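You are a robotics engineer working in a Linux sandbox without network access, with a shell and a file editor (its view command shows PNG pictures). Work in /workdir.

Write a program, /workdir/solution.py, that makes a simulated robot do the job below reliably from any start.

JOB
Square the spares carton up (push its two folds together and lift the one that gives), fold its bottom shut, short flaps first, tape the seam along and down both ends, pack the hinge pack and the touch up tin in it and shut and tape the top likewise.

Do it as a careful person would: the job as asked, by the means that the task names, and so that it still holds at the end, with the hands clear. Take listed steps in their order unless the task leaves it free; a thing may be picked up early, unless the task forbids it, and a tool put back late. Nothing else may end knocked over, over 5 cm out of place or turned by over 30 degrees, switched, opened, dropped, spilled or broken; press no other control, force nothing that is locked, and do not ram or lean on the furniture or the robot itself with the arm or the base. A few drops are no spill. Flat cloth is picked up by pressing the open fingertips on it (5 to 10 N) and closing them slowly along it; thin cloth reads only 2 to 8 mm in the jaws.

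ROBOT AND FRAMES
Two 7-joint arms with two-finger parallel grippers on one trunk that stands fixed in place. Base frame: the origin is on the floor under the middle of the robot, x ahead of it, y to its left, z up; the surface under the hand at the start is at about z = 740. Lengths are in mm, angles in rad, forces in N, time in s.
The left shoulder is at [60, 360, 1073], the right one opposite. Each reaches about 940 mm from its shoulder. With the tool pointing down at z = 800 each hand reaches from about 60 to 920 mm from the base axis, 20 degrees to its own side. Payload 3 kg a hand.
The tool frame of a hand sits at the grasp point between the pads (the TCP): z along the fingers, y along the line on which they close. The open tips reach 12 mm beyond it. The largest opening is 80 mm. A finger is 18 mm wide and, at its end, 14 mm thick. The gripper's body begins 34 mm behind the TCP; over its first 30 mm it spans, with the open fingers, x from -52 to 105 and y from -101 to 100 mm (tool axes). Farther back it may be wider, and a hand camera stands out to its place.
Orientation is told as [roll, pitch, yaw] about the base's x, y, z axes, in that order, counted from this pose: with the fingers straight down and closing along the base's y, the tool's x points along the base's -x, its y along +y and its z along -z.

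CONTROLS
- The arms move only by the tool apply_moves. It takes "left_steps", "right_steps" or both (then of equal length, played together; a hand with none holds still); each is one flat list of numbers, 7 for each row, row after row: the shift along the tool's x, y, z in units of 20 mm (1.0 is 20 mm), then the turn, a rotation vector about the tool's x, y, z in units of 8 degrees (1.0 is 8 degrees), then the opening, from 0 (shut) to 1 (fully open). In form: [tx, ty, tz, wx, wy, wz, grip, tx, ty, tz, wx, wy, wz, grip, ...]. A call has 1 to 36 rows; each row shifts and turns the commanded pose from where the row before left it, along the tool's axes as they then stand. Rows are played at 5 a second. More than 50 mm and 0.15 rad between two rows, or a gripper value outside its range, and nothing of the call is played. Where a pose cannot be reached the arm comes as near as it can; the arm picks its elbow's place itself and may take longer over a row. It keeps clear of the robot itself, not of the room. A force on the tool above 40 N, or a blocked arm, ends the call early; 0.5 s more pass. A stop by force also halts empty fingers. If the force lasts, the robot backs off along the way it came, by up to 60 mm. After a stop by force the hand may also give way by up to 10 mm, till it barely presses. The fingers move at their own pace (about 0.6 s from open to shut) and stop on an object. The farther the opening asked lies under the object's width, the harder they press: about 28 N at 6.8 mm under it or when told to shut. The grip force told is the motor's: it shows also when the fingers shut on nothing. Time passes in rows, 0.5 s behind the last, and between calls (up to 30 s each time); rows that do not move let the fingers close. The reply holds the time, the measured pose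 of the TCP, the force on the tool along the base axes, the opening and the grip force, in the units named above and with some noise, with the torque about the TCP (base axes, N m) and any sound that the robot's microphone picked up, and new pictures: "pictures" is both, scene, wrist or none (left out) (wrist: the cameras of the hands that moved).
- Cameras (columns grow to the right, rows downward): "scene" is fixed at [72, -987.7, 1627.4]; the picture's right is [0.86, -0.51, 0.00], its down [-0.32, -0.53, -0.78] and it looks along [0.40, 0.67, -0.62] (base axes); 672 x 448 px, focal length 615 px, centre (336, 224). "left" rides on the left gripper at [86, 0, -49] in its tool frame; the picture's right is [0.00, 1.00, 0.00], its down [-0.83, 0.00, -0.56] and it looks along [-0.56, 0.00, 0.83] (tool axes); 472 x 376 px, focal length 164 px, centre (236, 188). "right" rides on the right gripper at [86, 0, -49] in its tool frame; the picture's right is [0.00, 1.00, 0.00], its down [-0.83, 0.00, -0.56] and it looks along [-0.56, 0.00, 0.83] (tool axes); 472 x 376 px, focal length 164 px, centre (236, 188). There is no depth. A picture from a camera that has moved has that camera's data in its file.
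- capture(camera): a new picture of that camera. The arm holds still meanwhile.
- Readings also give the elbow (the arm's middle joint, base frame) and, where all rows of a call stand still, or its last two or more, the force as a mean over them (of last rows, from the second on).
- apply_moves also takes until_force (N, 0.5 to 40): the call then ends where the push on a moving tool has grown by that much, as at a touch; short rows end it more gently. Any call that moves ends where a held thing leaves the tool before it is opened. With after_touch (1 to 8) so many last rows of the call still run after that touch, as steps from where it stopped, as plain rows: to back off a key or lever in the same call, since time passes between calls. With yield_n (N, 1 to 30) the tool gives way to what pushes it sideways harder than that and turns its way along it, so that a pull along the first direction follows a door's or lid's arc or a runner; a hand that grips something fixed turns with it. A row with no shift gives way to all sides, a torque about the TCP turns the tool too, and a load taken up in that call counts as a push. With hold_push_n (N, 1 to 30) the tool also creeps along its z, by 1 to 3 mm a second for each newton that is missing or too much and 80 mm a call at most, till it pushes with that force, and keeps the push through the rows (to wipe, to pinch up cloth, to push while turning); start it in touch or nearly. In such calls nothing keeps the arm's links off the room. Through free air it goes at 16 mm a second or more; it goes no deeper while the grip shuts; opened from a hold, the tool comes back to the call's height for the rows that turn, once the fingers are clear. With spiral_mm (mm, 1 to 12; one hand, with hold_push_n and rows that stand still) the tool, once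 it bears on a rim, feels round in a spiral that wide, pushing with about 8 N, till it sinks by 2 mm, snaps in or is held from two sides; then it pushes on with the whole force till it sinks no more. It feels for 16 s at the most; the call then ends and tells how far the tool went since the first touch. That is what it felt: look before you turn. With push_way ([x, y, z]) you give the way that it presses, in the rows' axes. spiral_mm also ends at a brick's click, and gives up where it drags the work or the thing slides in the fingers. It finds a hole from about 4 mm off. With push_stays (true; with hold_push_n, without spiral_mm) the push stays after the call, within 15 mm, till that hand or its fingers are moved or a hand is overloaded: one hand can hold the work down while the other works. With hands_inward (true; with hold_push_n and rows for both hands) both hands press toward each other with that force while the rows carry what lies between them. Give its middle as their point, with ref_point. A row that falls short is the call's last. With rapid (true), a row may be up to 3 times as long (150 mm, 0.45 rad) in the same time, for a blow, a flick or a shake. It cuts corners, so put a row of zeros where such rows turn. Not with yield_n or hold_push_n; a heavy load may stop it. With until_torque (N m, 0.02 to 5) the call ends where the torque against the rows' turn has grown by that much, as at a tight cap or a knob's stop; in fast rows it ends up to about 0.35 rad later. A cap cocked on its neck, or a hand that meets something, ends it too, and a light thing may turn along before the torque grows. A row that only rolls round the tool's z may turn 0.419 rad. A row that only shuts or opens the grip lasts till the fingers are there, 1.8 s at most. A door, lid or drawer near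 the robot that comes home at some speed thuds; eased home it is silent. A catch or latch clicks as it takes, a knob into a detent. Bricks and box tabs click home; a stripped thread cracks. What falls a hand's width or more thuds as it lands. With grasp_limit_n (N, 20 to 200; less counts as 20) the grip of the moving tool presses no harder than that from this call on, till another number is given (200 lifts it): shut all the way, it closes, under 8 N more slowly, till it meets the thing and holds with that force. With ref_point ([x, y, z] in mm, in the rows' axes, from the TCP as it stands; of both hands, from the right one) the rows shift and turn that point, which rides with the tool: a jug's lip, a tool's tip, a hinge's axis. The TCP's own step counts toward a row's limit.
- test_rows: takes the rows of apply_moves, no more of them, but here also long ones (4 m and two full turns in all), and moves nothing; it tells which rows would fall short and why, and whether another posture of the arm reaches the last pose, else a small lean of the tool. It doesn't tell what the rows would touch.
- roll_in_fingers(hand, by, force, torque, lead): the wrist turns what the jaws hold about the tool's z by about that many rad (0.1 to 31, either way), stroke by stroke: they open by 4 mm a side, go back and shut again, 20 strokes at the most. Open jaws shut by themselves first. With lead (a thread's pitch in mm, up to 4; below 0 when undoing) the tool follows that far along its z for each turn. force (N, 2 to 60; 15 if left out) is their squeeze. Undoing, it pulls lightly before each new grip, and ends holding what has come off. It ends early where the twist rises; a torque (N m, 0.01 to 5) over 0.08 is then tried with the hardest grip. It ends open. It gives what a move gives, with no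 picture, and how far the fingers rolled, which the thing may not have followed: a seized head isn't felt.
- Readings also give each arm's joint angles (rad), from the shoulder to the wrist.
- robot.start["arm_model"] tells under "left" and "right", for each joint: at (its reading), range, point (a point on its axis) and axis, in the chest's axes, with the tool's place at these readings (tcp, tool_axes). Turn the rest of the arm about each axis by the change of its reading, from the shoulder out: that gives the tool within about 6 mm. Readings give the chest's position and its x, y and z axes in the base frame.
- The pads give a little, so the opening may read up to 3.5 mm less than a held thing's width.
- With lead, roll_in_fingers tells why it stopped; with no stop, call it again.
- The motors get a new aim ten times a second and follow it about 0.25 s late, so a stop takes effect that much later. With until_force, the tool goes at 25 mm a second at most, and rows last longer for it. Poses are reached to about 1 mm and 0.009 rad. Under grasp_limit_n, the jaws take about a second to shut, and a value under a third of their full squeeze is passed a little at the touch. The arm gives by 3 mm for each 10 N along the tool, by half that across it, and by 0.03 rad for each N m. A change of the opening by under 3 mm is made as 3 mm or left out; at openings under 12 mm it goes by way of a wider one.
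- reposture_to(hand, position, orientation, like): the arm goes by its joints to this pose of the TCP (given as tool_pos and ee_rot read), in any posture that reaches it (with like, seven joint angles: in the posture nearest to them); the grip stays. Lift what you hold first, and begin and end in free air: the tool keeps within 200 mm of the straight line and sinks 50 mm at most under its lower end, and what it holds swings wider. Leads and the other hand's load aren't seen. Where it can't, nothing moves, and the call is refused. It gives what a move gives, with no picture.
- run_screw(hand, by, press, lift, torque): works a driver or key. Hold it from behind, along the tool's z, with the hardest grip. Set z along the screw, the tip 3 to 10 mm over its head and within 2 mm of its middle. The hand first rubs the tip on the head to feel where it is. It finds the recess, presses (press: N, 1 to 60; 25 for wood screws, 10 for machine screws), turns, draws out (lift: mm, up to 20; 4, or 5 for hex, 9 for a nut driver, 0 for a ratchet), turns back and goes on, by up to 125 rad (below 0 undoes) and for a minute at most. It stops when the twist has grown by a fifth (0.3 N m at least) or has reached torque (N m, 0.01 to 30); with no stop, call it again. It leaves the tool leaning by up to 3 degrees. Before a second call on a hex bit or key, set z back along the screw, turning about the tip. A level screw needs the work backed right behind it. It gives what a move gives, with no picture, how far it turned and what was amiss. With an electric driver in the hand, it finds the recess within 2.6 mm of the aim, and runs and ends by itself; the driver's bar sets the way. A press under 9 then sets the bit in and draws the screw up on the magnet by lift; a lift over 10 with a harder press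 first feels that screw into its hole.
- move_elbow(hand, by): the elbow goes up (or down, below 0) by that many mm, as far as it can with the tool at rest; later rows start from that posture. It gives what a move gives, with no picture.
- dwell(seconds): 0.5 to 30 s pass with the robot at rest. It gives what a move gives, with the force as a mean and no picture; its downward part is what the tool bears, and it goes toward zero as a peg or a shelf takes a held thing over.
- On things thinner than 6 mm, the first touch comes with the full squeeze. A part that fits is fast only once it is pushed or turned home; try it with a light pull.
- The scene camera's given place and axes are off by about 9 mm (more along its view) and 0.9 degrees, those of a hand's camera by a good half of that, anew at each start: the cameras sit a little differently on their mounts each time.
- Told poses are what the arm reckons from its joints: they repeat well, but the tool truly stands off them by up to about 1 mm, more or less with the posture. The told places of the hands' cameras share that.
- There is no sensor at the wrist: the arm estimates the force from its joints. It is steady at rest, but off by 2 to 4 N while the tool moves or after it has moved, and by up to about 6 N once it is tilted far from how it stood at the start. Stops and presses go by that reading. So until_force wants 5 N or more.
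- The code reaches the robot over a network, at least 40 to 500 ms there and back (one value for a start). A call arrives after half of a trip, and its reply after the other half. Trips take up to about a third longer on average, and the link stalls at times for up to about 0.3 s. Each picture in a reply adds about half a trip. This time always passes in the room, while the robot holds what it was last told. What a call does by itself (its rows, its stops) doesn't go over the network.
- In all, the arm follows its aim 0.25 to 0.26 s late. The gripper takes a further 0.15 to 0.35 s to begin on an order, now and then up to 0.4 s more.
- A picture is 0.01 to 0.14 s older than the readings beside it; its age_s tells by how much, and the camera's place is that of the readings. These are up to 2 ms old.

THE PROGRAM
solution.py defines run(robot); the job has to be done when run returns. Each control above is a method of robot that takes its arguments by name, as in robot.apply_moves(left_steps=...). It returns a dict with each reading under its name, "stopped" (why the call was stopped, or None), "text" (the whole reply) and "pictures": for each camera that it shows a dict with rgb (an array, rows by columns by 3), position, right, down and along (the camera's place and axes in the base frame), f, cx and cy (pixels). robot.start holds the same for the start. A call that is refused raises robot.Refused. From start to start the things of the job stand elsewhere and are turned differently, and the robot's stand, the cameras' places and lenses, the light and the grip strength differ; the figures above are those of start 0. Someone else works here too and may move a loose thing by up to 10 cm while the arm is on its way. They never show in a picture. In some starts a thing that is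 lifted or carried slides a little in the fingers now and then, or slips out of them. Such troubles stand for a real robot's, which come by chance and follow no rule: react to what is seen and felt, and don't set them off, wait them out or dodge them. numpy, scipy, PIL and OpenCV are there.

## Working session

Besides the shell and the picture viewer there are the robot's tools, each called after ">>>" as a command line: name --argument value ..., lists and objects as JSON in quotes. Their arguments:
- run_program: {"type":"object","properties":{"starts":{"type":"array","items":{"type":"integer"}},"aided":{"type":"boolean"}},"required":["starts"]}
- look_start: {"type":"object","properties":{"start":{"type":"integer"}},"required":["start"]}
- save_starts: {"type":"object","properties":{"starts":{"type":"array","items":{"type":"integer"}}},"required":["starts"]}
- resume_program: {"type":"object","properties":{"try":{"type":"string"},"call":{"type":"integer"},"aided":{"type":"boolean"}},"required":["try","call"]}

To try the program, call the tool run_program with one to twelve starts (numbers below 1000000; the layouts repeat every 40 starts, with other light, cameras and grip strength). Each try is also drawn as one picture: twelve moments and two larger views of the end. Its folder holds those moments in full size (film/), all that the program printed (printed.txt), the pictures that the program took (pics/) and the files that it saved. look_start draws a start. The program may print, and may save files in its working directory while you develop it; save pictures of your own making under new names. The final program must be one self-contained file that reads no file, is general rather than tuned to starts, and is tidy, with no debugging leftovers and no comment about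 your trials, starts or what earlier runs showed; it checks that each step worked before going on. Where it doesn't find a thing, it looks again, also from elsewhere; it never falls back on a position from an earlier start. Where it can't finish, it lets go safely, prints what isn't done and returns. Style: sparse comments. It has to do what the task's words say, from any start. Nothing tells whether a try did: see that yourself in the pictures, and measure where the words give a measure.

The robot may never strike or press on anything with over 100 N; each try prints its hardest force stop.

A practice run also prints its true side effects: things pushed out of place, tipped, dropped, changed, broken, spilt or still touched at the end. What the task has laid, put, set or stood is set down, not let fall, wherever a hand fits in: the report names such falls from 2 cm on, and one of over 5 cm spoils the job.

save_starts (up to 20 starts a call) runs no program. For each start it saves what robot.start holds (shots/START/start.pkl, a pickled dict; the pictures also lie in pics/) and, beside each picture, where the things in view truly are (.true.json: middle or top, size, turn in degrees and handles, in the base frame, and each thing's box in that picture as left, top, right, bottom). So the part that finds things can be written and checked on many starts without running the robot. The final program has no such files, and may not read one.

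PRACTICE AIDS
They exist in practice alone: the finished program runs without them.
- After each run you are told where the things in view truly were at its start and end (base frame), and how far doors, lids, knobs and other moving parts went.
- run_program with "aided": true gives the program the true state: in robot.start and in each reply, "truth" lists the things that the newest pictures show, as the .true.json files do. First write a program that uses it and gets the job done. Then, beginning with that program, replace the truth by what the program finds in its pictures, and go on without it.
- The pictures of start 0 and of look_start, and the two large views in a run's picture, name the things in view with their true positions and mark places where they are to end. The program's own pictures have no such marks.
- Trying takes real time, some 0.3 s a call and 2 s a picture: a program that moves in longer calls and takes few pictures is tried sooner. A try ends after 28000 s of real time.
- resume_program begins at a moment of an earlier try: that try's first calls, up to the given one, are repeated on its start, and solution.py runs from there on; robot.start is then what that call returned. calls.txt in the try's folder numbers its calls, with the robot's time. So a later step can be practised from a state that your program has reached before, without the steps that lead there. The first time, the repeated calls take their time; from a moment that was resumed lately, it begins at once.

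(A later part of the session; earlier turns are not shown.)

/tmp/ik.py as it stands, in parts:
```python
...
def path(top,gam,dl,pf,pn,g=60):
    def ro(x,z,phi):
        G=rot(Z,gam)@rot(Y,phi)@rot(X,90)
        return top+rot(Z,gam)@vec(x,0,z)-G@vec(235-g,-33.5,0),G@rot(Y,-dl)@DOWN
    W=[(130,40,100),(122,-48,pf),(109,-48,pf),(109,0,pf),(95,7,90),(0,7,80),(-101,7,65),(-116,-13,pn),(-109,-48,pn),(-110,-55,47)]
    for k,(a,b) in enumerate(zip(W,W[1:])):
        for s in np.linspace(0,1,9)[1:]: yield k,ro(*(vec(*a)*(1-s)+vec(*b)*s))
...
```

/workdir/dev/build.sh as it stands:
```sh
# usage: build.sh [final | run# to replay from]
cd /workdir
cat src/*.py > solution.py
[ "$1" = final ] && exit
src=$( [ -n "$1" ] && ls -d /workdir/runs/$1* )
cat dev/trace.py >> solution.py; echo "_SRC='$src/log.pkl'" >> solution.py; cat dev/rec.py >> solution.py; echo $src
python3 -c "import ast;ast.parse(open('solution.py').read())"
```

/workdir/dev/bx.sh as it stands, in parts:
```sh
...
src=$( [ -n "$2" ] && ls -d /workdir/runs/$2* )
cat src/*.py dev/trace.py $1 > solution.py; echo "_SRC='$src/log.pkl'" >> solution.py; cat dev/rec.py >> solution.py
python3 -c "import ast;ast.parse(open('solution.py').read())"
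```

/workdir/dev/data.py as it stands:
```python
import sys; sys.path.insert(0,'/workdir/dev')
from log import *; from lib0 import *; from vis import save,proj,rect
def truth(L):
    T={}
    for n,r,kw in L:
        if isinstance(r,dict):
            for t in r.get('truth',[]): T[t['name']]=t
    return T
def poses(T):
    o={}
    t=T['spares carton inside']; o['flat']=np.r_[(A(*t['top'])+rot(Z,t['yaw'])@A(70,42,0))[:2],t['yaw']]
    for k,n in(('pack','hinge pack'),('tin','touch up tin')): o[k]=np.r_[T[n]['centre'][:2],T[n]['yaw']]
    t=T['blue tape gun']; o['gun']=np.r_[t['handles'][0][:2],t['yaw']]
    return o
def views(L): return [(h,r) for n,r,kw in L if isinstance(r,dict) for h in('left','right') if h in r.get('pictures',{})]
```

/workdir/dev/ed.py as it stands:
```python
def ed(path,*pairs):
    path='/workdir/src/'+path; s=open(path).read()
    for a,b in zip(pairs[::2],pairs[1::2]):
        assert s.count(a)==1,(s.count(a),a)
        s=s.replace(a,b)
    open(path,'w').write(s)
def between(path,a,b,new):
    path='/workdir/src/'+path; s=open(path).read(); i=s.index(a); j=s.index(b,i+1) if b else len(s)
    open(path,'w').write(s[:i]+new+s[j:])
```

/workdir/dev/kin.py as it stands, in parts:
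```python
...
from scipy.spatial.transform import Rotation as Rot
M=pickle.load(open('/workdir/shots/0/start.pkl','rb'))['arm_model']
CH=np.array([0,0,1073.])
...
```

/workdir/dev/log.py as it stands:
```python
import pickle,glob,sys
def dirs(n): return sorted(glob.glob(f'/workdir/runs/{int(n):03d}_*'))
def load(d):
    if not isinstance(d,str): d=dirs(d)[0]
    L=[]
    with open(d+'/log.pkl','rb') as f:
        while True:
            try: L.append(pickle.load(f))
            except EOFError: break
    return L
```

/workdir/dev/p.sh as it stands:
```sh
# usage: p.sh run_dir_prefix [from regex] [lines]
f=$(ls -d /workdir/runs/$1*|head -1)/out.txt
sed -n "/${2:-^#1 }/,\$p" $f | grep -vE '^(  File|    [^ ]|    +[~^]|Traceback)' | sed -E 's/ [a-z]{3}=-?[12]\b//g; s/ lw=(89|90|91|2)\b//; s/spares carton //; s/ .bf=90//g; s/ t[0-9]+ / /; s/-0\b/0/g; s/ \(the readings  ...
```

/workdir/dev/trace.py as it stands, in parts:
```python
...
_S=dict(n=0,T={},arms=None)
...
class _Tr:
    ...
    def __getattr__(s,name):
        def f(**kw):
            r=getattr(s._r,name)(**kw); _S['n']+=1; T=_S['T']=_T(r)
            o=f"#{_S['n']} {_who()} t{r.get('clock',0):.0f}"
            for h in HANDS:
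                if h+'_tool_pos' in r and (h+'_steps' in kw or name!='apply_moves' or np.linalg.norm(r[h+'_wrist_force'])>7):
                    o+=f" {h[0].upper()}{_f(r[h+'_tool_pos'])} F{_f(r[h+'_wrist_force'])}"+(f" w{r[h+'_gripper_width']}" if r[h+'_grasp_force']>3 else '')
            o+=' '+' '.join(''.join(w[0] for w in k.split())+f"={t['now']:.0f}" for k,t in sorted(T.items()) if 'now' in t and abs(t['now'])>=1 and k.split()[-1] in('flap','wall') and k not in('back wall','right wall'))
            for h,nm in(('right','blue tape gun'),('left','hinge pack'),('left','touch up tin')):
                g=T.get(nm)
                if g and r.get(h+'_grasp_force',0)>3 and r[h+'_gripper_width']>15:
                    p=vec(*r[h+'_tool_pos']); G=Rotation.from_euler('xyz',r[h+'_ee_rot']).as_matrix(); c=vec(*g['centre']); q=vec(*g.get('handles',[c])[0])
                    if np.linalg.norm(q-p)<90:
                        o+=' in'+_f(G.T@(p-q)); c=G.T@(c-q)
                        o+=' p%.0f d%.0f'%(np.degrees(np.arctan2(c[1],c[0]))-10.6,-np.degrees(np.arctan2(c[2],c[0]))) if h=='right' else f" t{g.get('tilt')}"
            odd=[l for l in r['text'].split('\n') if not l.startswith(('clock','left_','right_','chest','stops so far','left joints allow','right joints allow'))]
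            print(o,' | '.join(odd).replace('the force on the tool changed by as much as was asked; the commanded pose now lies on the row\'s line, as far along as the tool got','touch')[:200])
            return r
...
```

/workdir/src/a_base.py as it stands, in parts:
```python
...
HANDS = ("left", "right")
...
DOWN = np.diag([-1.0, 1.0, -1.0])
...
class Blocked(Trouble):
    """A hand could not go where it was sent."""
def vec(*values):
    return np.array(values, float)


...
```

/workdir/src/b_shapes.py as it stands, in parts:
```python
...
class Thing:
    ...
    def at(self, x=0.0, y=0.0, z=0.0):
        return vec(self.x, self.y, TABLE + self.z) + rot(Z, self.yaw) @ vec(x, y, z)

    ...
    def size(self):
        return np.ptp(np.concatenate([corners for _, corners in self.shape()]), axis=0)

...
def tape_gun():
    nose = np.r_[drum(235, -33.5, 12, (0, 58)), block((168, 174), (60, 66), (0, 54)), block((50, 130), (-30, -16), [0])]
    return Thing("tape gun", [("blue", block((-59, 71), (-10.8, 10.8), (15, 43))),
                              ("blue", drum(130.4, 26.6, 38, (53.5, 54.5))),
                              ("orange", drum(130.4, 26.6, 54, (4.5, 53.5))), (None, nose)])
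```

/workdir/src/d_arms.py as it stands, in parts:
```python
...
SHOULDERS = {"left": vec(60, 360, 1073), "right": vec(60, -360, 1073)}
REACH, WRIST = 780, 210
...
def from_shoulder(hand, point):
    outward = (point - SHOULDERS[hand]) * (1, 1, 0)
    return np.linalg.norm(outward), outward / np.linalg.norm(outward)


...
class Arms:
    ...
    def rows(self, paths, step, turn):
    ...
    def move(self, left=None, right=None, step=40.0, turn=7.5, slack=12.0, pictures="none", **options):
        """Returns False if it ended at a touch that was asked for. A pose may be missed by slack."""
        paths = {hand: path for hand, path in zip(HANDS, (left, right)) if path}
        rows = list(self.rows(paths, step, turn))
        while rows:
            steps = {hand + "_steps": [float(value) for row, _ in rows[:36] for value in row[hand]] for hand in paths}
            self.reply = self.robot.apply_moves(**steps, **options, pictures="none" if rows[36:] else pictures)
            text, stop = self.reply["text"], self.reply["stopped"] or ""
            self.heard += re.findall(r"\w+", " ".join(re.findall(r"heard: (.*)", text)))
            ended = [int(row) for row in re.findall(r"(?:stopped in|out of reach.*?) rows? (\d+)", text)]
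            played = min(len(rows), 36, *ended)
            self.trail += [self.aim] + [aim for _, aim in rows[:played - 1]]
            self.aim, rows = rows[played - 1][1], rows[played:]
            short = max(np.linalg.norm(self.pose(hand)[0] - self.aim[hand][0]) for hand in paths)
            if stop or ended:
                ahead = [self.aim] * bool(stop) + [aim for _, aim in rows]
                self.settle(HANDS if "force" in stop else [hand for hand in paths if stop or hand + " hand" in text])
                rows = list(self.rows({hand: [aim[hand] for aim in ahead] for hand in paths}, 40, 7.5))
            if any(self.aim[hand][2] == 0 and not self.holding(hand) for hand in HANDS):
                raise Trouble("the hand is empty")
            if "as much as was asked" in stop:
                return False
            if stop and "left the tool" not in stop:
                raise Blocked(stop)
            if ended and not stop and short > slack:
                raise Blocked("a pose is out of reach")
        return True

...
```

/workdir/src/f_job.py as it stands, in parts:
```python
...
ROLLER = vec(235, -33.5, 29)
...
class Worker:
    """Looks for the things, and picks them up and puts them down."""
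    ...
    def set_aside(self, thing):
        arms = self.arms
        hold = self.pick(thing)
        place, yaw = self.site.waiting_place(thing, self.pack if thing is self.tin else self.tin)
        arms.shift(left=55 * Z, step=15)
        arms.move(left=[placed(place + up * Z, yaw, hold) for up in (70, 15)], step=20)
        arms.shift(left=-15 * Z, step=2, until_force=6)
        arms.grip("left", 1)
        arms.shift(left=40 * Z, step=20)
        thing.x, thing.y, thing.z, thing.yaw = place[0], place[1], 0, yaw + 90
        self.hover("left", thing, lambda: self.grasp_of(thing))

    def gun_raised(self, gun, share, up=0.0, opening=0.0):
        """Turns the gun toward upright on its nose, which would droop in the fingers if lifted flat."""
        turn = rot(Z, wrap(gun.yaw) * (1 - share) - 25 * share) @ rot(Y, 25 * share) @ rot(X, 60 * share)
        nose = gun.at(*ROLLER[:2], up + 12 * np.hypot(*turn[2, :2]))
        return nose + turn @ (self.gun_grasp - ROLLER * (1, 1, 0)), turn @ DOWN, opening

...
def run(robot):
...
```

```bash
cd /workdir; python3 - <<'EOF'
exec(open('dev/ed.py').read())
ed('f_job.py','self.pack if thing is self.tin else self.tin)','self.pack if thing is self.tin else self.tin, hold)')
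EOF
cat > dev/mock.py <<'EOF'
# smoke test: python3 dev/mock.py [run dirs glob] ; kinematic mock with injected stops
exec(open('/workdir/dev/t.py').read())
import random,io
real_locate=locate
class Mock:
    class Refused(Exception): pass
    def __init__(s,L,p):
        s.L=[r for n,r,kw in L]; s.start=s.L[0]; s.n=0; s.p=p; s.job=None; s.worst=(0,'')
        s.P={h:[vec(*s.start[h+'_tool_pos']),Rotation.from_euler('xyz',s.start[h+'_ee_rot']).as_matrix()@DOWN,1] for h in HANDS}; s.w={h:80 for h in HANDS}; s.f={h:0 for h in HANDS}
    def apply_moves(s,pictures='none',**kw):
        s.n+=1; f=sys._getframe(); names={}
        while f: names[f.f_code.co_name]=f; f=f.f_back
        hs=[h for h in HANDS if h+'_steps' in kw]; assert hs and len({len(kw[h+'_steps']) for h in hs})==1
        N=len(kw[hs[0]+'_steps'])//7; assert 1<=N<=36; stop=None
        if s.n>5 and random.random()<s.p:
            N=random.randint(1,N); stop=f'stopped in row {N} ({hs[0]} hand): '+random.choice(['the held thing left the tool','the force on the tool passed its limit'])
        for h in hs:
            for r in np.reshape(kw[h+'_steps'],(-1,7))[:N]:
                assert np.linalg.norm(r[:3])*20<=50 and np.radians(np.linalg.norm(r[3:6])*8)<=.15 and 0<=r[6]<=1,r
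                p,R,o=s.P[h]; s.P[h]=[p+R@r[:3]*20,R@Rotation.from_rotvec(r[3:6]*8,degrees=True).as_matrix(),r[6]]
                p,R,_=s.P[h]; w=p-210*R[:,2]-SHOULDERS[h]; a=w@R[:,2]; d=np.hypot(a,np.sqrt(max(0,w@w-a*a))-88)
                s.worst=max(s.worst,(round(d),[n for n in names if hasattr(Job,n)][0]))
                if r[6]>0: s.w[h],s.f[h]=80*r[6],0
                elif o>0: s.w[h],s.f[h]=(22 if h=='right' else names['pick'].f_locals['thing'].size()[0] if 'pick' in names else 3.4),20
        if stop and 'left the' in stop: s.f[hs[0]]=0
        if s.n<=5: return s.L[s.n]
        r=dict(stopped=stop,text='heard: rip, snap\n'+(stop or ''),pictures={h:s.L[1]['pictures'][h] for h in hs} if pictures!='none' else {})
        for h in HANDS:
            r.update({h+'_tool_pos':s.P[h][0],h+'_ee_rot':Rotation.from_matrix(s.P[h][1]@DOWN).as_euler('xyz'),h+'_gripper_width':s.w[h],h+'_grasp_force':s.f[h],h+'_wrist_force':[0,10*s.n*(h=='left'),0]})
        return r
import warnings; warnings.simplefilter('ignore')
def go(L,p):
    global locate
    m=Mock(L,p)
    locate=lambda t,v,g=(),**o: real_locate(t,v,g,**o) if m.n<=5 else (.9 if random.random()>3*p else .1)
    o=io.StringIO()
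    with contextlib.redirect_stdout(o): run(m)
    return m.n,m.worst,o.getvalue().strip().split('\n')[-1][:70]
D=[d for a in sys.argv[1:] or ['049_start15'] for d in sorted(glob.glob('/workdir/runs/'+a+'*'))]
for d in D: L=load(d)[:6]; print(d[-11:],*go(L,0))
for k in range(8): random.seed(k); print(*go(L,.02)[::2])
EOF
time python3 dev/mock.py 049
```

```text
049_start15 275 (712, 'turn_seam_ahead') The carton is packed, and shut and taped at both ends.
049_start17 267 (739, 'put_gun_back') The carton is packed, and shut and taped at both ends.
049_start30 280 (717, 'pick') The carton is packed, and shut and taped at both ends.
049_start40 280 (712, 'turn_seam_ahead') The carton is packed, and shut and taped at both ends.Traceback (most recent call last):
  File "/workdir/src/f_job.py", line 620, in do
    step(*what)
    ~~~~^^^^^^^
  File "/workdir/src/f_job.py", line 152, in take_gun
    self.hover_over_gun()
    ~~~~~~~~~~~~~~~~~~~^^
  File "/workdir/src/f_job.py", line 147, in hover_over_gun
    self.hover("right", self.gun, lambda: (self.gun.at(90, 0, 45), pointing_down(wrap(self.gun.yaw))))
    ~~~~~~~~~~^^^^^^^^^^^^^^^^^^^^^^^^^^^^^^^^^^^^^^^^^^^^^^^^^^^^^^^^^^^^^^^^^^^^^^^^^^^^^^^^^^^^^^^^
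  File "/workdir/src/f_job.py", line 98, in hover
    raise Trouble(f"the {thing.name} is not where it was")
Trouble: the tape gun is not where it was

During handling of the above exception, another exception occurred:

Traceback (most recent call last):
  File "/workdir/src/f_job.py", line 640, in run
    job.do()
    ~~~~~~^^
  File "/workdir/src/f_job.py", line 624, in do
    self.recover(trouble, *things)
    ~~~~~~~~~~~~^^^^^^^^^^^^^^^^^^
  File "/workdir/src/f_job.py", line 602, in recover
    arms.back_off(self.free_hands())
    ~~~~~~~~~~~~~^^^^^^^^^^^^^^^^^^^
  File "/workdir/src/d_arms.py", line 134, in back_off
    self.move(**paths, step=15, slack=np.inf)
    ~~~~~~~~~^^^^^^^^^^^^^^^^^^^^^^^^^^^^^^^^
  File "/workdir/src/d_arms.py", line 117, in move
    raise Blocked(stop)
Blocked: stopped in row 8 (left hand): the force on the tool passed its limit

During handling of the above exception, another exception occurred:

Traceback (most recent call last):
  File "/workdir/dev/mock.py", line 41, in <module>
    for k in range(8): random.seed(k); print(*go(L,.02)[::2])
                                              ~~^^^^^^^
  File "/workdir/dev/mock.py", line 37, in go
    with contextlib.redirect_stdout(o): run(m)
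                                        ~~~^^^
  File "/workdir/src/f_job.py", line 647, in run
    job.arms.back_off(HANDS)
    ~~~~~~~~~~~~~~~~~^^^^^^^
  File "/workdir/src/d_arms.py", line 134, in back_off
    self.move(**paths, step=15, slack=np.inf)
    ~~~~~~~~~^^^^^^^^^^^^^^^^^^^^^^^^^^^^^^^^
  File "/workdir/src/d_arms.py", line 100, in move
    self.reply = self.robot.apply_moves(**steps, **options, pictures="none" if rows[36:] else pictures)
                 ~~~~~~~~~~~~~~~~~~~~~~^^^^^^^^^^^^^^^^^^^^^^^^^^^^^^^^^^^^^^^^^^^^^^^^^^^^^^^^^^^^^^^^
  File "/workdir/dev/mock.py", line 22, in apply_moves
    s.worst=max(s.worst,(round(d),[n for n in names if hasattr(Job,n)][0]))
                                  ~~~~~~~~~~~~~~~~~~~~~~~~~~~~~~~~~~~~^^^
IndexError: list index out of range

real	0m19.083s
user	0m20.555s
sys	0m0.183s
```

```bash
cd /workdir; sed -i 's/if hasattr(Job,n)\]\[0\]/if hasattr(Job,n) or n=="run"][0]/' dev/mock.py; cat > /tmp/v.py <<'EOF'
exec(open('/workdir/dev/t.py').read())
import json
class W: gun_grasp=vec(60,0,28)
def reach(p,R,h='right'):
    w=p-210*R[:,2]-SHOULDERS[h]; a=w@R[:,2]; return round(np.hypot(a,np.sqrt(w@w-a*a)-88))
O=[]
for s in range(40):
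    T={}
    for f in glob.glob(f'/workdir/shots/{s}/pics/*.true.json'):
        j=json.load(open(f))
        for t in (j if isinstance(j,list) else j.get('things',j.get('truth'))): T[t['name']]=t
    if 'blue tape gun' not in T: print(s,'none'); continue
    t=T['blue tape gun']; g=tape_gun(); g.x,g.y=t['handles'][0][:2]; g.yaw=t['yaw']
    O.append(([reach(*Worker.gun_raised(W,g,sh,up)[:2]) for sh,up in((1,170),(1,0),(.5,0),(0,0))],s,round(g.x),round(g.y),g.yaw))
for o in sorted(O)[::-1][:8]+sorted(O)[:2]: print(o)
print(min(o[4] for o in O),max(o[4] for o in O),min(o[3] for o in O),max(o[3] for o in O))
EOF
python3 /tmp/v.py
```

```text
1 none
4 none
5 none
10 none
13 none
14 none
17 none
19 none
20 none
23 none
25 none
26 none
30 none
32 none
34 none
39 none
([636, 640, 640, 573], 15, 620, -579, 10.0)
([634, 637, 612, 552], 0, 604, -539, -9.0)
([621, 626, 625, 559], 35, 611, -557, 8.0)
([611, 618, 650, 597], 16, 680, -448, 25.0)
([609, 616, 645, 590], 9, 670, -472, 24.0)
([600, 606, 612, 567], 3, 646, -400, 1.0)
([594, 598, 595, 527], 31, 570, -579, 10.0)
([591, 597, 606, 549], 29, 620, -479, 10.0)
([484, 494, 513, 474], 21, 552, -328, 10.0)
([512, 520, 536, 490], 28, 570, -379, 10.0)
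-9.0 36.0 -579 -328
```

```bash
cd /workdir; python3 - <<'EOF'
exec(open('dev/ed.py').read())
ed('f_job.py','''        nose = gun.at(*ROLLER[:2], up + 12 * np.hypot(*turn[2, :2]))
''','''        distance, outward = from_shoulder("right", gun.at())
        nearer = max(0, distance + 145 - REACH) * min(1, 2 * share)
        nose = gun.at(*ROLLER[:2], up + 12 * np.hypot(*turn[2, :2])) - nearer * outward
''')
EOF
python3 dev/mock.py 049_start17 039 2>&1 | tail -22 | cut -c1-110; sh dev/build.sh
```

```text
049_start17 267 (713, 'pick') The carton is packed, and shut and taped at both ends.
039_start35 280 (713, 'pick') The carton is packed, and shut and taped at both ends.
039_start40 280 (712, 'turn_seam_ahead') The carton is packed, and shut and taped at both ends.
039_start43 267 (712, 'turn_seam_ahead') The carton is packed, and shut and taped at both ends.
039_start47 280 (712, 'turn_seam_ahead') The carton is packed, and shut and taped at both ends.
039_start56 285 (712, 'turn_seam_ahead') The carton is packed, and shut and taped at both ends.
039_start58 285 (712, 'turn_seam_ahead') The carton is packed, and shut and taped at both ends.
039_start61 280 (717, 'turn_seam_ahead') The carton is packed, and shut and taped at both ends.
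039_start71 285 (717, 'pick') The carton is packed, and shut and taped at both ends.
039_start72 272 (712, 'turn_seam_ahead') The carton is packed, and shut and taped at both ends.
039_start73 275 (712, 'turn_seam_ahead') The carton is packed, and shut and taped at both ends.
039_start74 280 (712, 'turn_seam_ahead') The carton is packed, and shut and taped at both ends.
039_start78 280 (717, 'pick') The carton is packed, and shut and taped at both ends.
322 Stopped, as stopped in row 8 (left hand): the force on the tool passed
394 The carton is packed, and shut and taped at both ends.
131 Stopped, as the step 'take gun' does not work. Still to do: shut and t
325 The carton is packed, and shut and taped at both ends.
300 The carton is packed, and shut and taped at both ends.
293 Stopped, as the step 'take gun' does not work. Still to do: shut and t
358 The carton is packed, and shut and taped at both ends.
323 The carton is packed, and shut and taped at both ends.
```

>>> run_program --starts '[40,15,30,17]' --aided true

```text
start 40: the program ran to its end; ended at 708 s after 303 calls; force stops 0; side effects: none; picture: runs/051_start40/film.png
truly, at the start (base frame, mm): spares carton middle [704.0, -206.0, 742.0], turned -100.0 degrees; hinge pack middle [542.0, 132.0, 760.0], turned 125.0 degrees; spares carton inside top [663.0, -199.0, 813.0], turned -100.0 degrees; touch up tin middle [648.0, 19.0, 769.0], turned -95.0 degrees; circuit breaker middle [635.0, 325.0, 778.0], turned -90.0 degrees; circuit breaker middle [635.0, 375.0, 778.0], turned -90.0 degrees; circuit breaker middle [765.0, 340.0, 778.0], turned -90.0 degrees; thumb screw middle [535.0, 410.0, 758.0], turned -90.0 degrees; fault current switch middle [635.0, 440.0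, 778.0], turned -90.0 degrees; circuit breaker middle [765.0, 390.0, 778.0], turned -90.0 degrees; spares carton back bottom flap middle [597.0, -329.0, 751.0], turned to 0.0 degrees (shut 90.0, open 0.0); circuit breaker middle [765.0, 440.0, 778.0], turned -90.0 degrees; spares carton back wall middle [680.0, -344.0, 751.0], turned to 178.0 degrees (shut 90.0, open 0.0); spares carton front bottom flap middle [622.0, -192.0, 742.0], turned to 0.0 degrees (shut 90.0, open 0.0); spares carton left bottom flap middle [631.0, -163.0, 748.0], turned to 0.0 degrees (shut 90.0, open 0.0); spares carton back top flap middle [762.0, -359.0, 751.0], turned to 0.0 degrees (shut 90.0, open 0.0)
truly, at the end (base frame, mm): spares carton middle [595.0, 49.0, 790.0], turned 0.0 degrees; spares carton back top flap middle [596.0, -59.0, 838.0], turned to 90.3 degrees (shut 90.0, open 0.0); spares carton front top flap middle [595.0, 13.0, 838.0], turned to 90.3 degrees (shut 90.0, open 0.0); spares carton left top flap middle [529.0, -24.0, 834.0], turned to 90.0 degrees (shut 90.0, open 0.0); spares carton right top flap middle [661.0, -23.0, 834.0], turned to 90.0 degrees (shut 90.0, open 0.0); spares carton back wall middle [596.0, -95.0, 790.0], turned to 90.2 degrees (shut 90.0, open 0.0); spares carton left wall middle [493.0, -24.0, 790.0], turned to 89.8 degrees (shut 90.0, open 0.0); circuit breaker middle [635.0, 325.0, 778.0], turned -90.0 degrees; circuit breaker middle [635.0, 375.0, 778.0], turned -90.0 degrees; circuit breaker middle [765.0, 340.0, 778.0], turned -90.0 degrees; thumb screw middle [535.0, 410.0, 758.0], turned -90.0 degrees; circuit breaker middle [765.0, 390.0, 778.0], turned -90.0 degrees; fault current switch middle [635.0, 440.0, 778.0], turned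 -90.0 degrees; spares carton leaflet middle [989.0, -221.0, 873.0], turned -95.0 degrees
truly, parts that move: spares carton back bottom flap turns from 90 (shut) to 0 (open) degrees: 0 at the start, -0.3 to 90.3 on the way, 90 at the end; spares carton back wall turns from 90 (shut) to 0 (open) degrees: 178 at the start, 76.7 to 178 on the way, 90.2 at the end; spares carton front bottom flap turns from 90 (shut) to 0 (open) degrees: 0 at the start, 0 to 90.3 on the way, 90 at the end; spares carton left bottom flap turns from 90 (shut) to 0 (open) degrees: 0 at the start, 0 to 93.9 on the way, 89.7 at the end; spares carton back top flap turns from 90 (shut) to 0 (open) degrees: 0 at the start, -66.8 to 90.3 on the way, 90.3 at the end; spares carton left wall turns from 90 (shut) to 0 (open) degrees: 2 at the start, 2 to 103.3 on the way, 89.8 at the end; spares carton left top flap turns from 90 (shut) to 0 (open) degrees: 0 at the start, -1.1 to 93.1 on the way, 90 at the end; spares carton front top flap turns from 90 (shut) to 0 (open) degrees: 0 at the start, -65.9 to 90.3 on the way, 90.3 at the end

start 15: the program did not end by itself; ended at 22617 s after 24558 calls; force stops 0; side effects: spares hinges is still touched; picture: runs/051_start15/film.png
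truly, at the start (base frame, mm): spares carton middle [700.0, -160.0, 742.0], turned -90.0 degrees; hinge pack middle [864.0, -17.0, 760.0], turned -100.0 degrees; spares carton inside top [658.0, -160.0, 813.0], turned -90.0 degrees; touch up tin middle [692.0, 83.0, 769.0], turned -20.0 degrees; circuit breaker middle [685.0, 325.0, 778.0], turned -90.0 degrees; spares carton back bottom flap middle [616.0, -300.0, 751.0], turned to 0.0 degrees (shut 90.0, open 0.0); thumb screw middle [585.0, 410.0, 758.0], turned -90.0 degrees; circuit breaker middle [685.0, 375.0, 778.0], turned -90.0 degrees; spares carton back wall middle [700.0, -300.0, 751.0], turned to 178.0 degrees (shut 90.0, open 0.0); spares carton front bottom flap middle [616.0, -160.0, 742.0], turned to 0.0 degrees (shut 90.0, open 0.0); fault current switch middle [685.0, 440.0, 778.0], turned -90.0 degrees; spares carton left bottom flap middle [620.0, -130.0, 748.0], turned to 0.0 degrees (shut 90.0, open 0.0); spares carton back top flap middle [784.0, -300.0, 751.0], turned to 0.0 degrees (shut 90.0, open 0.0); circuit breaker middle [815.0, 340.0, 778.0], turned -90.0 degrees; spares carton left wall middle [700.0, -130.0, 748.0], turned to 2.0 degrees (shut 90.0, open 0.0); blue tape gun middle [709.0, -546.0, 769.0], turned 10.0 degrees
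truly, at the end (base frame, mm): spares carton middle [595.0, -106.0, 790.0], turned 180.0 degrees; hinge pack middle [565.0, 48.0, 944.0], turned 41.0 degrees; touch up tin middle [791.0, 222.0, 769.0], turned -85.0 degrees; spares carton back top flap middle [595.0, 56.0, 868.0], turned to -31.6 degrees (shut 90.0, open 0.0); spares carton right top flap middle [494.0, -35.0, 870.0], turned to 0.0 degrees (shut 90.0, open 0.0); spares carton back wall middle [595.0, 37.0, 790.0], turned to 90.2 degrees (shut 90.0, open 0.0); spares carton left top flap middle [697.0, -35.0, 870.0], turned to 0.2 degrees (shut 90.0, open 0.0); spares carton front top flap middle [595.0, -125.0, 869.0], turned to -31.4 degrees (shut 90.0, open 0.0); spares carton right wall middle [494.0, -34.0, 790.0], turned to 89.8 degrees (shut 90.0, open 0.0); spares carton back bottom flap middle [595.0, 2.0, 742.0], turned to 90.2 degrees (shut 90.0, open 0.0); spares carton left wall middle [697.0, -35.0, 790.0], turned to 89.8 degrees (shut 90.0, open 0.0); spares carton right bottom flap middle [529.0, -34.0, 746.0], turned to 89.9 degrees (shut 90.0, open 0.0); circuit breaker middle [685.0, 325.0, 778.0], turned -90.0 degrees; blue tape gun middle [707.0, -545.0, 769.0], turned 10.0 degrees; circuit breaker middle [685.0, 375.0, 778.0], turned -90.0 degrees; thumb screw middle [585.0, 410.0, 758.0], turned -90.0 degrees
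truly, parts that move: spares carton back bottom flap turns from 90 (shut) to 0 (open) degrees: 0 at the start, 0 to 90.4 on the way, 90.2 at the end; spares carton back wall turns from 90 (shut) to 0 (open) degrees: 178 at the start, 77.9 to 178 on the way, 90.2 at the end; spares carton front bottom flap turns from 90 (shut) to 0 (open) degrees: 0 at the start, 0 to 90.3 on the way, 90.2 at the end; spares carton left bottom flap turns from 90 (shut) to 0 (open) degrees: 0 at the start, 0 to 93.2 on the way, 89.9 at the end; spares carton back top flap turns from 90 (shut) to 0 (open) degrees: 0 at the start, -66.4 to 1.3 on the way, -31.6 at the end; spares carton left wall turns from 90 (shut) to 0 (open) degrees: 2 at the start, 2 to 102.1 on the way, 89.8 at the end; spares carton left top flap turns from 90 (shut) to 0 (open) degrees: 0 at the start, 0 to 0.2 on the way, 0.2 at the end; spares carton front top flap turns from 90 (shut) to 0 (open) degrees: 0 at the start, -66.1 to 0.7 on the way, -31.4 at the end

start 30: the program ran to its end; ended at 421 s after 165 calls; force stops 0; side effects: none; picture: runs/051_start30/film.png
truly, at the start (base frame, mm): spares carton middle [579.0, -120.0, 742.0], turned -72.0 degrees; hinge pack middle [742.0, 22.0, 760.0], turned 31.0 degrees; spares carton inside top [539.0, -134.0, 813.0], turned -72.0 degrees; touch up tin middle [856.0, 69.0, 769.0], turned -145.0 degrees; spares carton back bottom flap middle [543.0, -279.0, 751.0], turned to 0.0 degrees (shut 90.0, open 0.0); spares carton right bottom flap middle [556.0, -307.0, 744.0], turned to -0.0 degrees (shut 90.0, open 0.0); circuit breaker middle [635.0, 325.0, 778.0], turned -90.0 degrees; spares carton back wall middle [623.0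, -253.0, 751.0], turned to 178.0 degrees (shut 90.0, open 0.0); spares carton right wall middle [632.0, -282.0, 744.0], turned to 2.0 degrees (shut 90.0, open 0.0); circuit breaker middle [635.0, 375.0, 778.0], turned -90.0 degrees; spares carton front bottom flap middle [499.0, -147.0, 742.0], turned to 0.0 degrees (shut 90.0, open 0.0); spares carton left bottom flap middle [494.0, -117.0, 748.0], turned to 0.0 degrees (shut 90.0, open 0.0); thumb screw middle [535.0, 410.0, 758.0], turned -90.0 degrees; spares carton back top flap middle [702.0, -227.0, 751.0], turned to 0.0 degrees (shut 90.0, open 0.0); spares carton left wall middle [569.0, -92.0, 748.0], turned to 2.0 degrees (shut 90.0, open 0.0); spares carton right top flap middle [708.0, -257.0, 744.0], turned to -0.0 degrees (shut 90.0, open 0.0)
truly, at the end (base frame, mm): spares carton middle [595.0, -102.0, 859.0], turned 0.0 degrees; hinge pack middle [539.0, 275.0, 760.0], turned 90.0 degrees; spares carton inside top [595.0, -31.0, 901.0], turned 0.0 degrees; touch up tin middle [825.0, 210.0, 769.0], turned -150.0 degrees; spares carton back bottom flap middle [595.0, 6.0, 907.0], turned to 90.3 degrees (shut 90.0, open 0.0); spares carton front bottom flap middle [595.0, -67.0, 907.0], turned to 90.3 degrees (shut 90.0, open 0.0); spares carton back wall middle [595.0, 41.0, 859.0], turned to 90.2 degrees (shut 90.0, open 0.0); spares carton left bottom flap middle [529.0, -31.0, 903.0], turned to 90.0 degrees (shut 90.0, open 0.0); spares carton right bottom flap middle [661.0, -30.0, 903.0], turned to 90.0 degrees (shut 90.0, open 0.0); spares carton left wall middle [493.0, -31.0, 859.0], turned to 89.8 degrees (shut 90.0, open 0.0); spares carton right wall middle [697.0, -30.0, 859.0], turned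 to 89.8 degrees (shut 90.0, open 0.0); spares carton back top flap middle [595.0, 41.0, 775.0], turned to 0.3 degrees (shut 90.0, open 0.0); spares carton front top flap middle [595.0, -102.0, 775.0], turned to 0.7 degrees (shut 90.0, open 0.0); spares carton left top flap middle [493.0, -31.0, 779.0], turned to 0.4 degrees (shut 90.0, open 0.0); spares carton right top flap middle [697.0, -31.0, 779.0], turned to -0.0 degrees (shut 90.0, open 0.0); circuit breaker middle [635.0, 325.0, 778.0], turned -90.0 degrees
truly, parts that move: spares carton back bottom flap turns from 90 (shut) to 0 (open) degrees: 0 at the start, -0.3 to 90.3 on the way, 90.3 at the end; spares carton right bottom flap turns from 90 (shut) to 0 (open) degrees: -0 at the start, -0.1 to 93.8 on the way, 90 at the end; spares carton back wall turns from 90 (shut) to 0 (open) degrees: 178 at the start, 77.7 to 178 on the way, 90.2 at the end; spares carton right wall turns from 90 (shut) to 0 (open) degrees: 2 at the start, 2 to 102.3 on the way, 89.8 at the end; spares carton front bottom flap turns from 90 (shut) to 0 (open) degrees: 0 at the start, 0 to 90.3 on the way, 90.3 at the end; spares carton left bottom flap turns from 90 (shut) to 0 (open) degrees: 0 at the start, 0 to 93.6 on the way, 90 at the end; spares carton back top flap turns from 90 (shut) to 0 (open) degrees: 0 at the start, -5.2 to 0.4 on the way, 0.3 at the end; spares carton left wall turns from 90 (shut) to 0 (open) degrees: 2 at the start, 2 to 102.3 on the way, 89.8 at the end

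start 17: the program ran to its end; ended at 153 s after 59 calls; force stops 0; side effects: none; picture: runs/051_start17/film.png
truly, at the start (base frame, mm): spares carton middle [749.0, -168.0, 742.0], turned -117.0 degrees; hinge pack middle [838.0, 65.0, 760.0], turned 23.0 degrees; spares carton inside top [712.0, -149.0, 813.0], turned -117.0 degrees; touch up tin middle [819.0, 204.0, 769.0], turned -36.0 degrees; spares carton back bottom flap middle [611.0, -255.0, 751.0], turned to 0.0 degrees (shut 90.0, open 0.0); spares carton right wall middle [672.0, -320.0, 744.0], turned to 2.0 degrees (shut 90.0, open 0.0); spares carton back wall middle [685.0, -293.0, 751.0], turned to 178.0 degrees (shut 90.0, open 0.0); circuit breaker middle [735.0, 375.0, 778.0], turned -90.0 degrees; spares carton back top flap middle [760.0, -331.0, 751.0], turned to 0.0 degrees (shut 90.0, open 0.0); circuit breaker middle [735.0, 425.0, 778.0], turned -90.0 degrees; thumb screw middle [635.0, 460.0, 758.0], turned -90.0 degrees; spares carton front bottom flap middle [674.0, -130.0, 742.0], turned to 0.0 degrees (shut 90.0, open 0.0); spares carton left bottom flap middle [692.0, -105.0, 748.0], turned to 0.0 degrees (shut 90.0, open 0.0); fault current switch middle [735.0, 490.0, 778.0], turned -90.0 degrees; spares carton left wall middle [763.0, -142.0, 748.0], turned to 2.0 degrees (shut 90.0, open 0.0); circuit breaker middle [865.0, 390.0, 778.0], turned -90.0 degrees
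truly, at the end (base frame, mm): spares carton middle [753.0, -147.0, 742.0], turned -104.0 degrees; hinge pack middle [716.0, 253.0, 760.0], turned 45.0 degrees; spares carton inside top [712.0, -137.0, 813.0], turned -104.0 degrees; touch up tin middle [819.0, 204.0, 769.0], turned -36.0 degrees; spares carton back wall middle [719.0, -283.0, 751.0], turned to 178.0 degrees (shut 90.0, open 0.0); spares carton left bottom flap middle [683.0, -99.0, 748.0], turned to 0.0 degrees (shut 90.0, open 0.0); spares carton back top flap middle [800.0, -303.0, 751.0], turned to 0.0 degrees (shut 90.0, open 0.0); spares carton left wall middle [760.0, -118.0, 748.0], turned to 2.0 degrees (shut 90.0, open 0.0); spares carton front bottom flap middle [671.0, -127.0, 742.0], turned to 0.0 degrees (shut 90.0, open 0.0); spares carton back bottom flap middle [638.0, -263.0, 751.0], turned to 0.0 degrees (shut 90.0, open 0.0); spares carton left top flap middle [838.0, -137.0, 748.0], turned to 0.0 degrees (shut 90.0, open 0.0); spares carton front top flap middle [834.0, -168.0, 742.0], turned to 0.0 degrees (shut 90.0, open 0.0); blue tape gun middle [819.0, -515.0, 769.0], turned 4.0 degrees; spares carton leaflet middle [1049.0, -204.0, 873.0], turned -93.0 degrees
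truly, parts that move: spares carton back bottom flap turns from 90 (shut) to 0 (open) degrees: 0 at the start, 0 to 0 on the way, 0 at the end; spares carton right wall turns from 90 (shut) to 0 (open) degrees: 2 at the start, 2 to 2 on the way, 2 at the end; spares carton back wall turns from 90 (shut) to 0 (open) degrees: 178 at the start, 178 to 178 on the way, 178 at the end; spares carton back top flap turns from 90 (shut) to 0 (open) degrees: 0 at the start, 0 to 0 on the way, 0 at the end; spares carton front bottom flap turns from 90 (shut) to 0 (open) degrees: 0 at the start, 0 to 0 on the way, 0 at the end; spares carton left bottom flap turns from 90 (shut) to 0 (open) degrees: 0 at the start, 0 to 0 on the way, 0 at the end; spares carton left wall turns from 90 (shut) to 0 (open) degrees: 2 at the start, 2 to 2 on the way, 2 at the end; spares carton right bottom flap turns from 90 (shut) to 0 (open) degrees: -0 at the start, -0 to -0 on the way, -0 at the end
```

```bash
cd /workdir; du -sh runs/051*; df -h . | tail -1; python3 dev/sum.py '051_start[34]' | cut -c1-150 | head -20; grep -n "out of reach" runs/051_start15/out.txt | head -4 | cut -c1-260; sh dev/p.sh 051_start17 ' go:' 100 | grep -E 'SEE|^#(20|21|25|26|55|56) ' | cut -c1-110
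```

```text
192M	runs/051_start15
31M	runs/051_start17
54M	runs/051_start30
63M	runs/051_start40
/dev/vda        252G  3.7G   78G   5% /
051_start30 #165 back_off:558 t421 lay18 F(22, '#69 fold_long_flaps:964') pack q0.90 e1.0 tin q0.76 e1.2 gun q0.39 e2.5 carton q0.79 e1.2
      #136 put_gun_back:824 t313 stopped in row 9 (right hand): the held thing left the tool;
      #136 Could not tape: the hand is empty.
      #142 Could not take gun: the tape gun is not where it was.
      #148 Could not take gun: the tape gun is not where it was.
      #154 Could not take gun: the tape gun is not where it was.
      #160 Could not take gun: the tape gun is not where it was.
      #165 Stopped, as the step 'take gun' does not work. Still to do: pack the hinge pack, pack the touch up tin, shut a
051_start40 #303 see_carton:726 t708 lay46 F(26, '#70 fold_long_flaps:964') pack q0.76 e1.8 tin q0.66 e2.4 gun q0.78 e2.6 carton q0.78 e3.3
      #188 Could not put in: something is in the way of the touch up tin.
214:#185 put_in:1136 t465 L[562 52 965] F[1 -0 -1] w49.3 bbf=90 btf=-32 fbf=90 ftf=-31 lbf=90 lw=90 rbf=90 in[5 1 18] t0 left hand out of reach, approached as far as the arm can: row 18 (row 18: joint 7 at its end (1 is at the shoulder); short by 9.0 mm and 0.
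215:#186 put_in:1136 t466 L[562 53 964] F[2 1 0] w49.3 bbf=90 btf=-32 fbf=90 ftf=-31 lbf=90 lw=90 rbf=90 in[5 1 18] t0 left hand out of reach, approached as far as the arm can: row 1 (row 1: joint 2, 7 at its end (1 is at the shoulder); short by 11.0 mm and 0.
216:#187 put_in:1136 t467 L[562 53 964] F[2 2 0] w49.3 bbf=90 btf=-32 fbf=90 ftf=-31 lbf=90 lw=90 rbf=90 in[5 1 18] t0 left hand out of reach, approached as far as the arm can: row 1 (row 1: joint 2, 7 at its end (1 is at the shoulder); short by 12.0 mm and 0.
217:#188 put_in:1136 t468 L[562 54 964] F[2 2 -1] w49.3 bbf=90 btf=-32 fbf=90 ftf=-31 lbf=90 lw=90 rbf=90 in[5 0 18] t0 left hand out of reach, approached as far as the arm can: row 1 (row 1: joint 2, 7 at its end (1 is at the shoulder); short by 12.0 mm and 0
#20 go:855 L[560 265 1059] F[-1 0 -1] R[717 -231 764] F[-2 -2 8] 
#21 go:855 L[560 265 1059] F[-1 0 0] R[735 -210 764] F[-1 -2 7] 
   SEE q0.94 [ 725.5 -221.7  246.3] {} err [ 0.5 0.2  nan]
#25 go:855 L[561 265 1060] F[-1 -1 1] R[726 -222 764] F[-3 -2 9] 
#26 go:855 L[561 265 1060] F[-1 -1 1] R[736 -211 764] F[-2 -3 10] 
   SEE q0.95 [ 730.1 -218.4  249.7] {} err [ 0.6 0.4 0.3]
   SEE q0.95 [ 732.3 -216.9  251.6] {} err [ 0.3 0.4 0.4]
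   SEE q0.96 [ 733.2 -216.1  252.2] {} err [ 0.7 0.1  0.2]
   SEE q0.97 [ 734.9 -214.9  253.1] {} err [0.9 0.1 0.1]
   SEE q0.98 [ 735.6 -214.5  254.3] {} err [0.6 0.5 0.3]
   SEE q0.97 [ 735.9 -214.8  254.9] {} err [ 0.9  0.7 0.1]
#55 go:855 L[559 266 1060] F[0 0 0] R[736 -214 764] F[0 -2 7] 
#56 go:855 L[559 266 1060] F[0 0 0] R[736 -208 764] F[1 0 4] 
   SEE q0.97 [ 736.6 -214.6  255.9] {} err [ 0.6  0.4 0.1]
```

```bash
cd /workdir
python3 - <<'EOF'
exec(open('dev/ed.py').read())
ed('d_arms.py','''        rows = list(self.rows(paths, step, turn))
        while rows:
''','''        rows, restarts = list(self.rows(paths, step, turn)), 0
        while rows:
''','''            if stop or ended:
''','''            if stop or ended:
                restarts += 1
''','''            if ended and not stop and short > slack:
                raise Blocked("a pose is out of reach")
''','''            if restarts > 8 or (ended and not stop and short > slack):
                raise Blocked("a pose is out of reach")
''')
s=open('dev/trace.py').read()
s=s.replace("            r=getattr(s._r,name)(**kw);","            assert _S['n']<700,'too many calls'\n            r=getattr(s._r,name)(**kw);")
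open('dev/trace.py','w').write(s)
import pickle
L=[]
with open('runs/051_start15/log.pkl','rb') as f:
    for k in range(190): L.append(pickle.load(f))
with open('/tmp/l15.pkl','wb') as f:
    for e in L: pickle.dump(e,f)
import sys; sys.path.insert(0,'dev')
from log import *
import numpy as np
print(L[0][1]['arm_model']['left']['range'])
def show(d,L):
    T=[l.split()[1].split(':')[0] for l in open(f'runs/{d}/out.txt') if l.startswith('#')]
    last=None
    for k in range(1,min(len(L),187)):
        if T[k-1] in('see_carton','put_in') and T[k-2]!=T[k-1] or (T[k-1]=='put_in' and T[k-3]=='pick'): print(d[-2:],k,T[k-2][:14],T[k-1][:3],np.round(L[k][1]['left_joint angles'],1),np.round(L[k][1]['left_elbow']),np.round(L[k][1]['right_elbow']))
show('051_start15',L); show('051_start40',load('runs/051_start40'))
EOF
```

```text
[[-2.86234, 2.86234], [-1.72788, 1.72788], [-2.86234, 2.86234], [0.10472, 3.03687], [-2.86234, 2.86234], [-0.57596, 3.12414], [-3.64774, 2.07694]]
15 18 hover see [ 0.5  0.9  0.2  0.9 -0.2  1.3 -0.9] [ 311.  197. 1204.] [ 248. -364. 1340.]
15 30 search see [ 0.9  1.  -0.5  0.9  0.4  1.4 -1.1] [ 283.  154. 1192.] [ 247. -364. 1341.]
15 43 hover see [ 0.9  1.  -0.5  0.9  0.4  1.4 -1.1] [ 283.  154. 1193.] [ 248. -364. 1340.]
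15 48 go see [ 1.1  0.5 -0.6  1.7  0.3  1.  -1.3] [ 203.  196. 1317.] [ 204. -334. 1365.]
15 53 go see [ 0.8  0.4 -0.3  1.7  0.1  1.  -1.1] [ 223.  235. 1327.] [ 203. -333. 1365.]
15 64 square see [ 0.4  0.3  0.1  1.8 -0.   1.1 -1.1] [ 215.  293. 1353.] [ 194. -323. 1368.]
15 72 tip_up see [ 0.3  0.1  0.2  1.8 -0.   1.1 -1.1] [ 177.  310. 1374.] [ 156. -327. 1384.]
15 77 fold_short_fla see [ 0.2  0.1  0.2  1.8 -0.   1.2 -1.1] [ 177.  311. 1374.] [ 155. -328. 1384.]
15 85 fold_long_flap see [ 0.1  0.1  0.4  1.9 -0.   1.1 -1.1] [ 177.  316. 1375.] [ 152. -327. 1385.]
15 91 crease_long_fl see [ 0.1  0.1  0.3  1.9 -0.1  1.1 -1.1] [ 179.  315. 1374.] [ 155. -324. 1383.]
15 98 turn_seam_ahea see [ 0.9  0.2 -0.4  1.9  0.1  1.1 -1.2] [ 165.  287. 1373.] [ 155. -325. 1383.]
15 106 take_gun see [ 0.9  0.2 -0.4  1.9  0.1  1.1 -1.2] [ 164.  289. 1374.] [ 286. -483. 1274.]
15 157 put_gun_back see [ 2.6 -0.3 -2.   1.9 -0.3  1.1 -0.9] [ 213.  369. 1361.] [ 162. -320. 1381.]
15 165 lay_on_end see [ 2.6 -0.3 -2.   1.8 -0.3  1.2 -0.9] [ 220.  368. 1358.] [ 163. -319. 1380.]
15 173 tip_up see [ 0.5  0.2 -0.   1.9  0.   1.1 -1.1] [ 179.  298. 1371.] [ 161. -321. 1381.]
15 177 spread_long_fl see [ 0.6  0.2 -0.1  1.9  0.   1.1 -1.1] [ 176.  297. 1371.] [ 160. -321. 1382.]
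15 184 pick put [ 0.4  0.1 -0.3  2.2  0.   0.8  0.1] [ 172.  333. 1379.] [ 104. -366. 1397.]
15 185 put_in put [ 1.7  1.4 -1.7  1.9  1.4  1.6  2.1] [  85.   39. 1129.] [ 104. -366. 1397.]
40 18 hover see [ 0.5  0.9  0.3  0.9 -0.2  1.4 -0.8] [ 307.  185. 1197.] [ 245. -376. 1342.]
40 31 hover see [ 0.6  0.9  0.2  0.9 -0.2  1.3 -0.8] [ 303.  183. 1201.] [ 244. -376. 1342.]
40 36 go see [ 0.3  0.4  0.2  1.7 -0.1  1.  -1. ] [ 247.  276. 1327.] [ 201. -332. 1366.]
40 41 go see [ 0.4  0.4  0.2  1.7 -0.1  1.  -1. ] [ 246.  273. 1327.] [ 203. -334. 1366.]
40 52 square see [-0.1  0.3  0.6  1.8 -0.2  1.1 -1. ] [ 231.  325. 1349.] [ 194. -324. 1369.]
40 60 tip_up see [-0.1  0.2  0.6  1.8 -0.1  1.2 -1. ] [ 186.  324. 1372.] [ 156. -328. 1384.]
40 65 fold_short_fla see [-0.1  0.2  0.6  1.9 -0.1  1.1 -1. ] [ 184.  326. 1373.] [ 156. -327. 1383.]
40 74 fold_long_flap see [-0.3  0.2  0.8  1.8 -0.2  1.2 -1. ] [ 193.  336. 1370.] [ 155. -326. 1384.]
40 80 crease_long_fl see [-0.3  0.2  0.8  1.9 -0.2  1.1 -1. ] [ 192.  335. 1371.] [ 156. -324. 1383.]
40 87 turn_seam_ahea see [ 0.6  0.1 -0.1  1.9  0.   1.1 -1.1] [ 172.  299. 1374.] [ 157. -325. 1383.]
40 95 take_gun see [ 0.6  0.1 -0.1  1.9  0.   1.1 -1.1] [ 171.  301. 1374.] [ 275. -503. 1273.]
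40 150 put_gun_back see [ 1.2  0.2 -0.8  1.9  0.2  1.1 -1.2] [ 161.  269. 1370.] [ 164. -319. 1380.]
40 158 lay_on_end see [ 1.2  0.3 -0.8  1.8  0.2  1.1 -1.3] [ 161.  256. 1365.] [ 164. -320. 1380.]
40 166 tip_up see [ 0.4  0.2  0.1  1.9 -0.   1.1 -1.1] [ 181.  302. 1371.] [ 161. -321. 1381.]
40 170 spread_long_fl see [ 0.5  0.2  0.   1.9 -0.   1.1 -1.1] [ 179.  300. 1371.] [ 162. -319. 1381.]
40 177 pick put [ 0.4 -0.1 -0.1  2.5 -0.   0.8  0.2] [ 120.  351. 1394.] [ 103. -368. 1397.]
40 178 put_in put [ 0.5  0.5  0.2  1.9 -0.1  0.7 -2.4] [ 256.  237. 1304.] [ 103. -368. 1397.]
40 184 put_in see [ 0.5  0.2  0.   1.9 -0.   1.1 -1.1] [ 180.  300. 1371.] [ 163. -319. 1380.]
```

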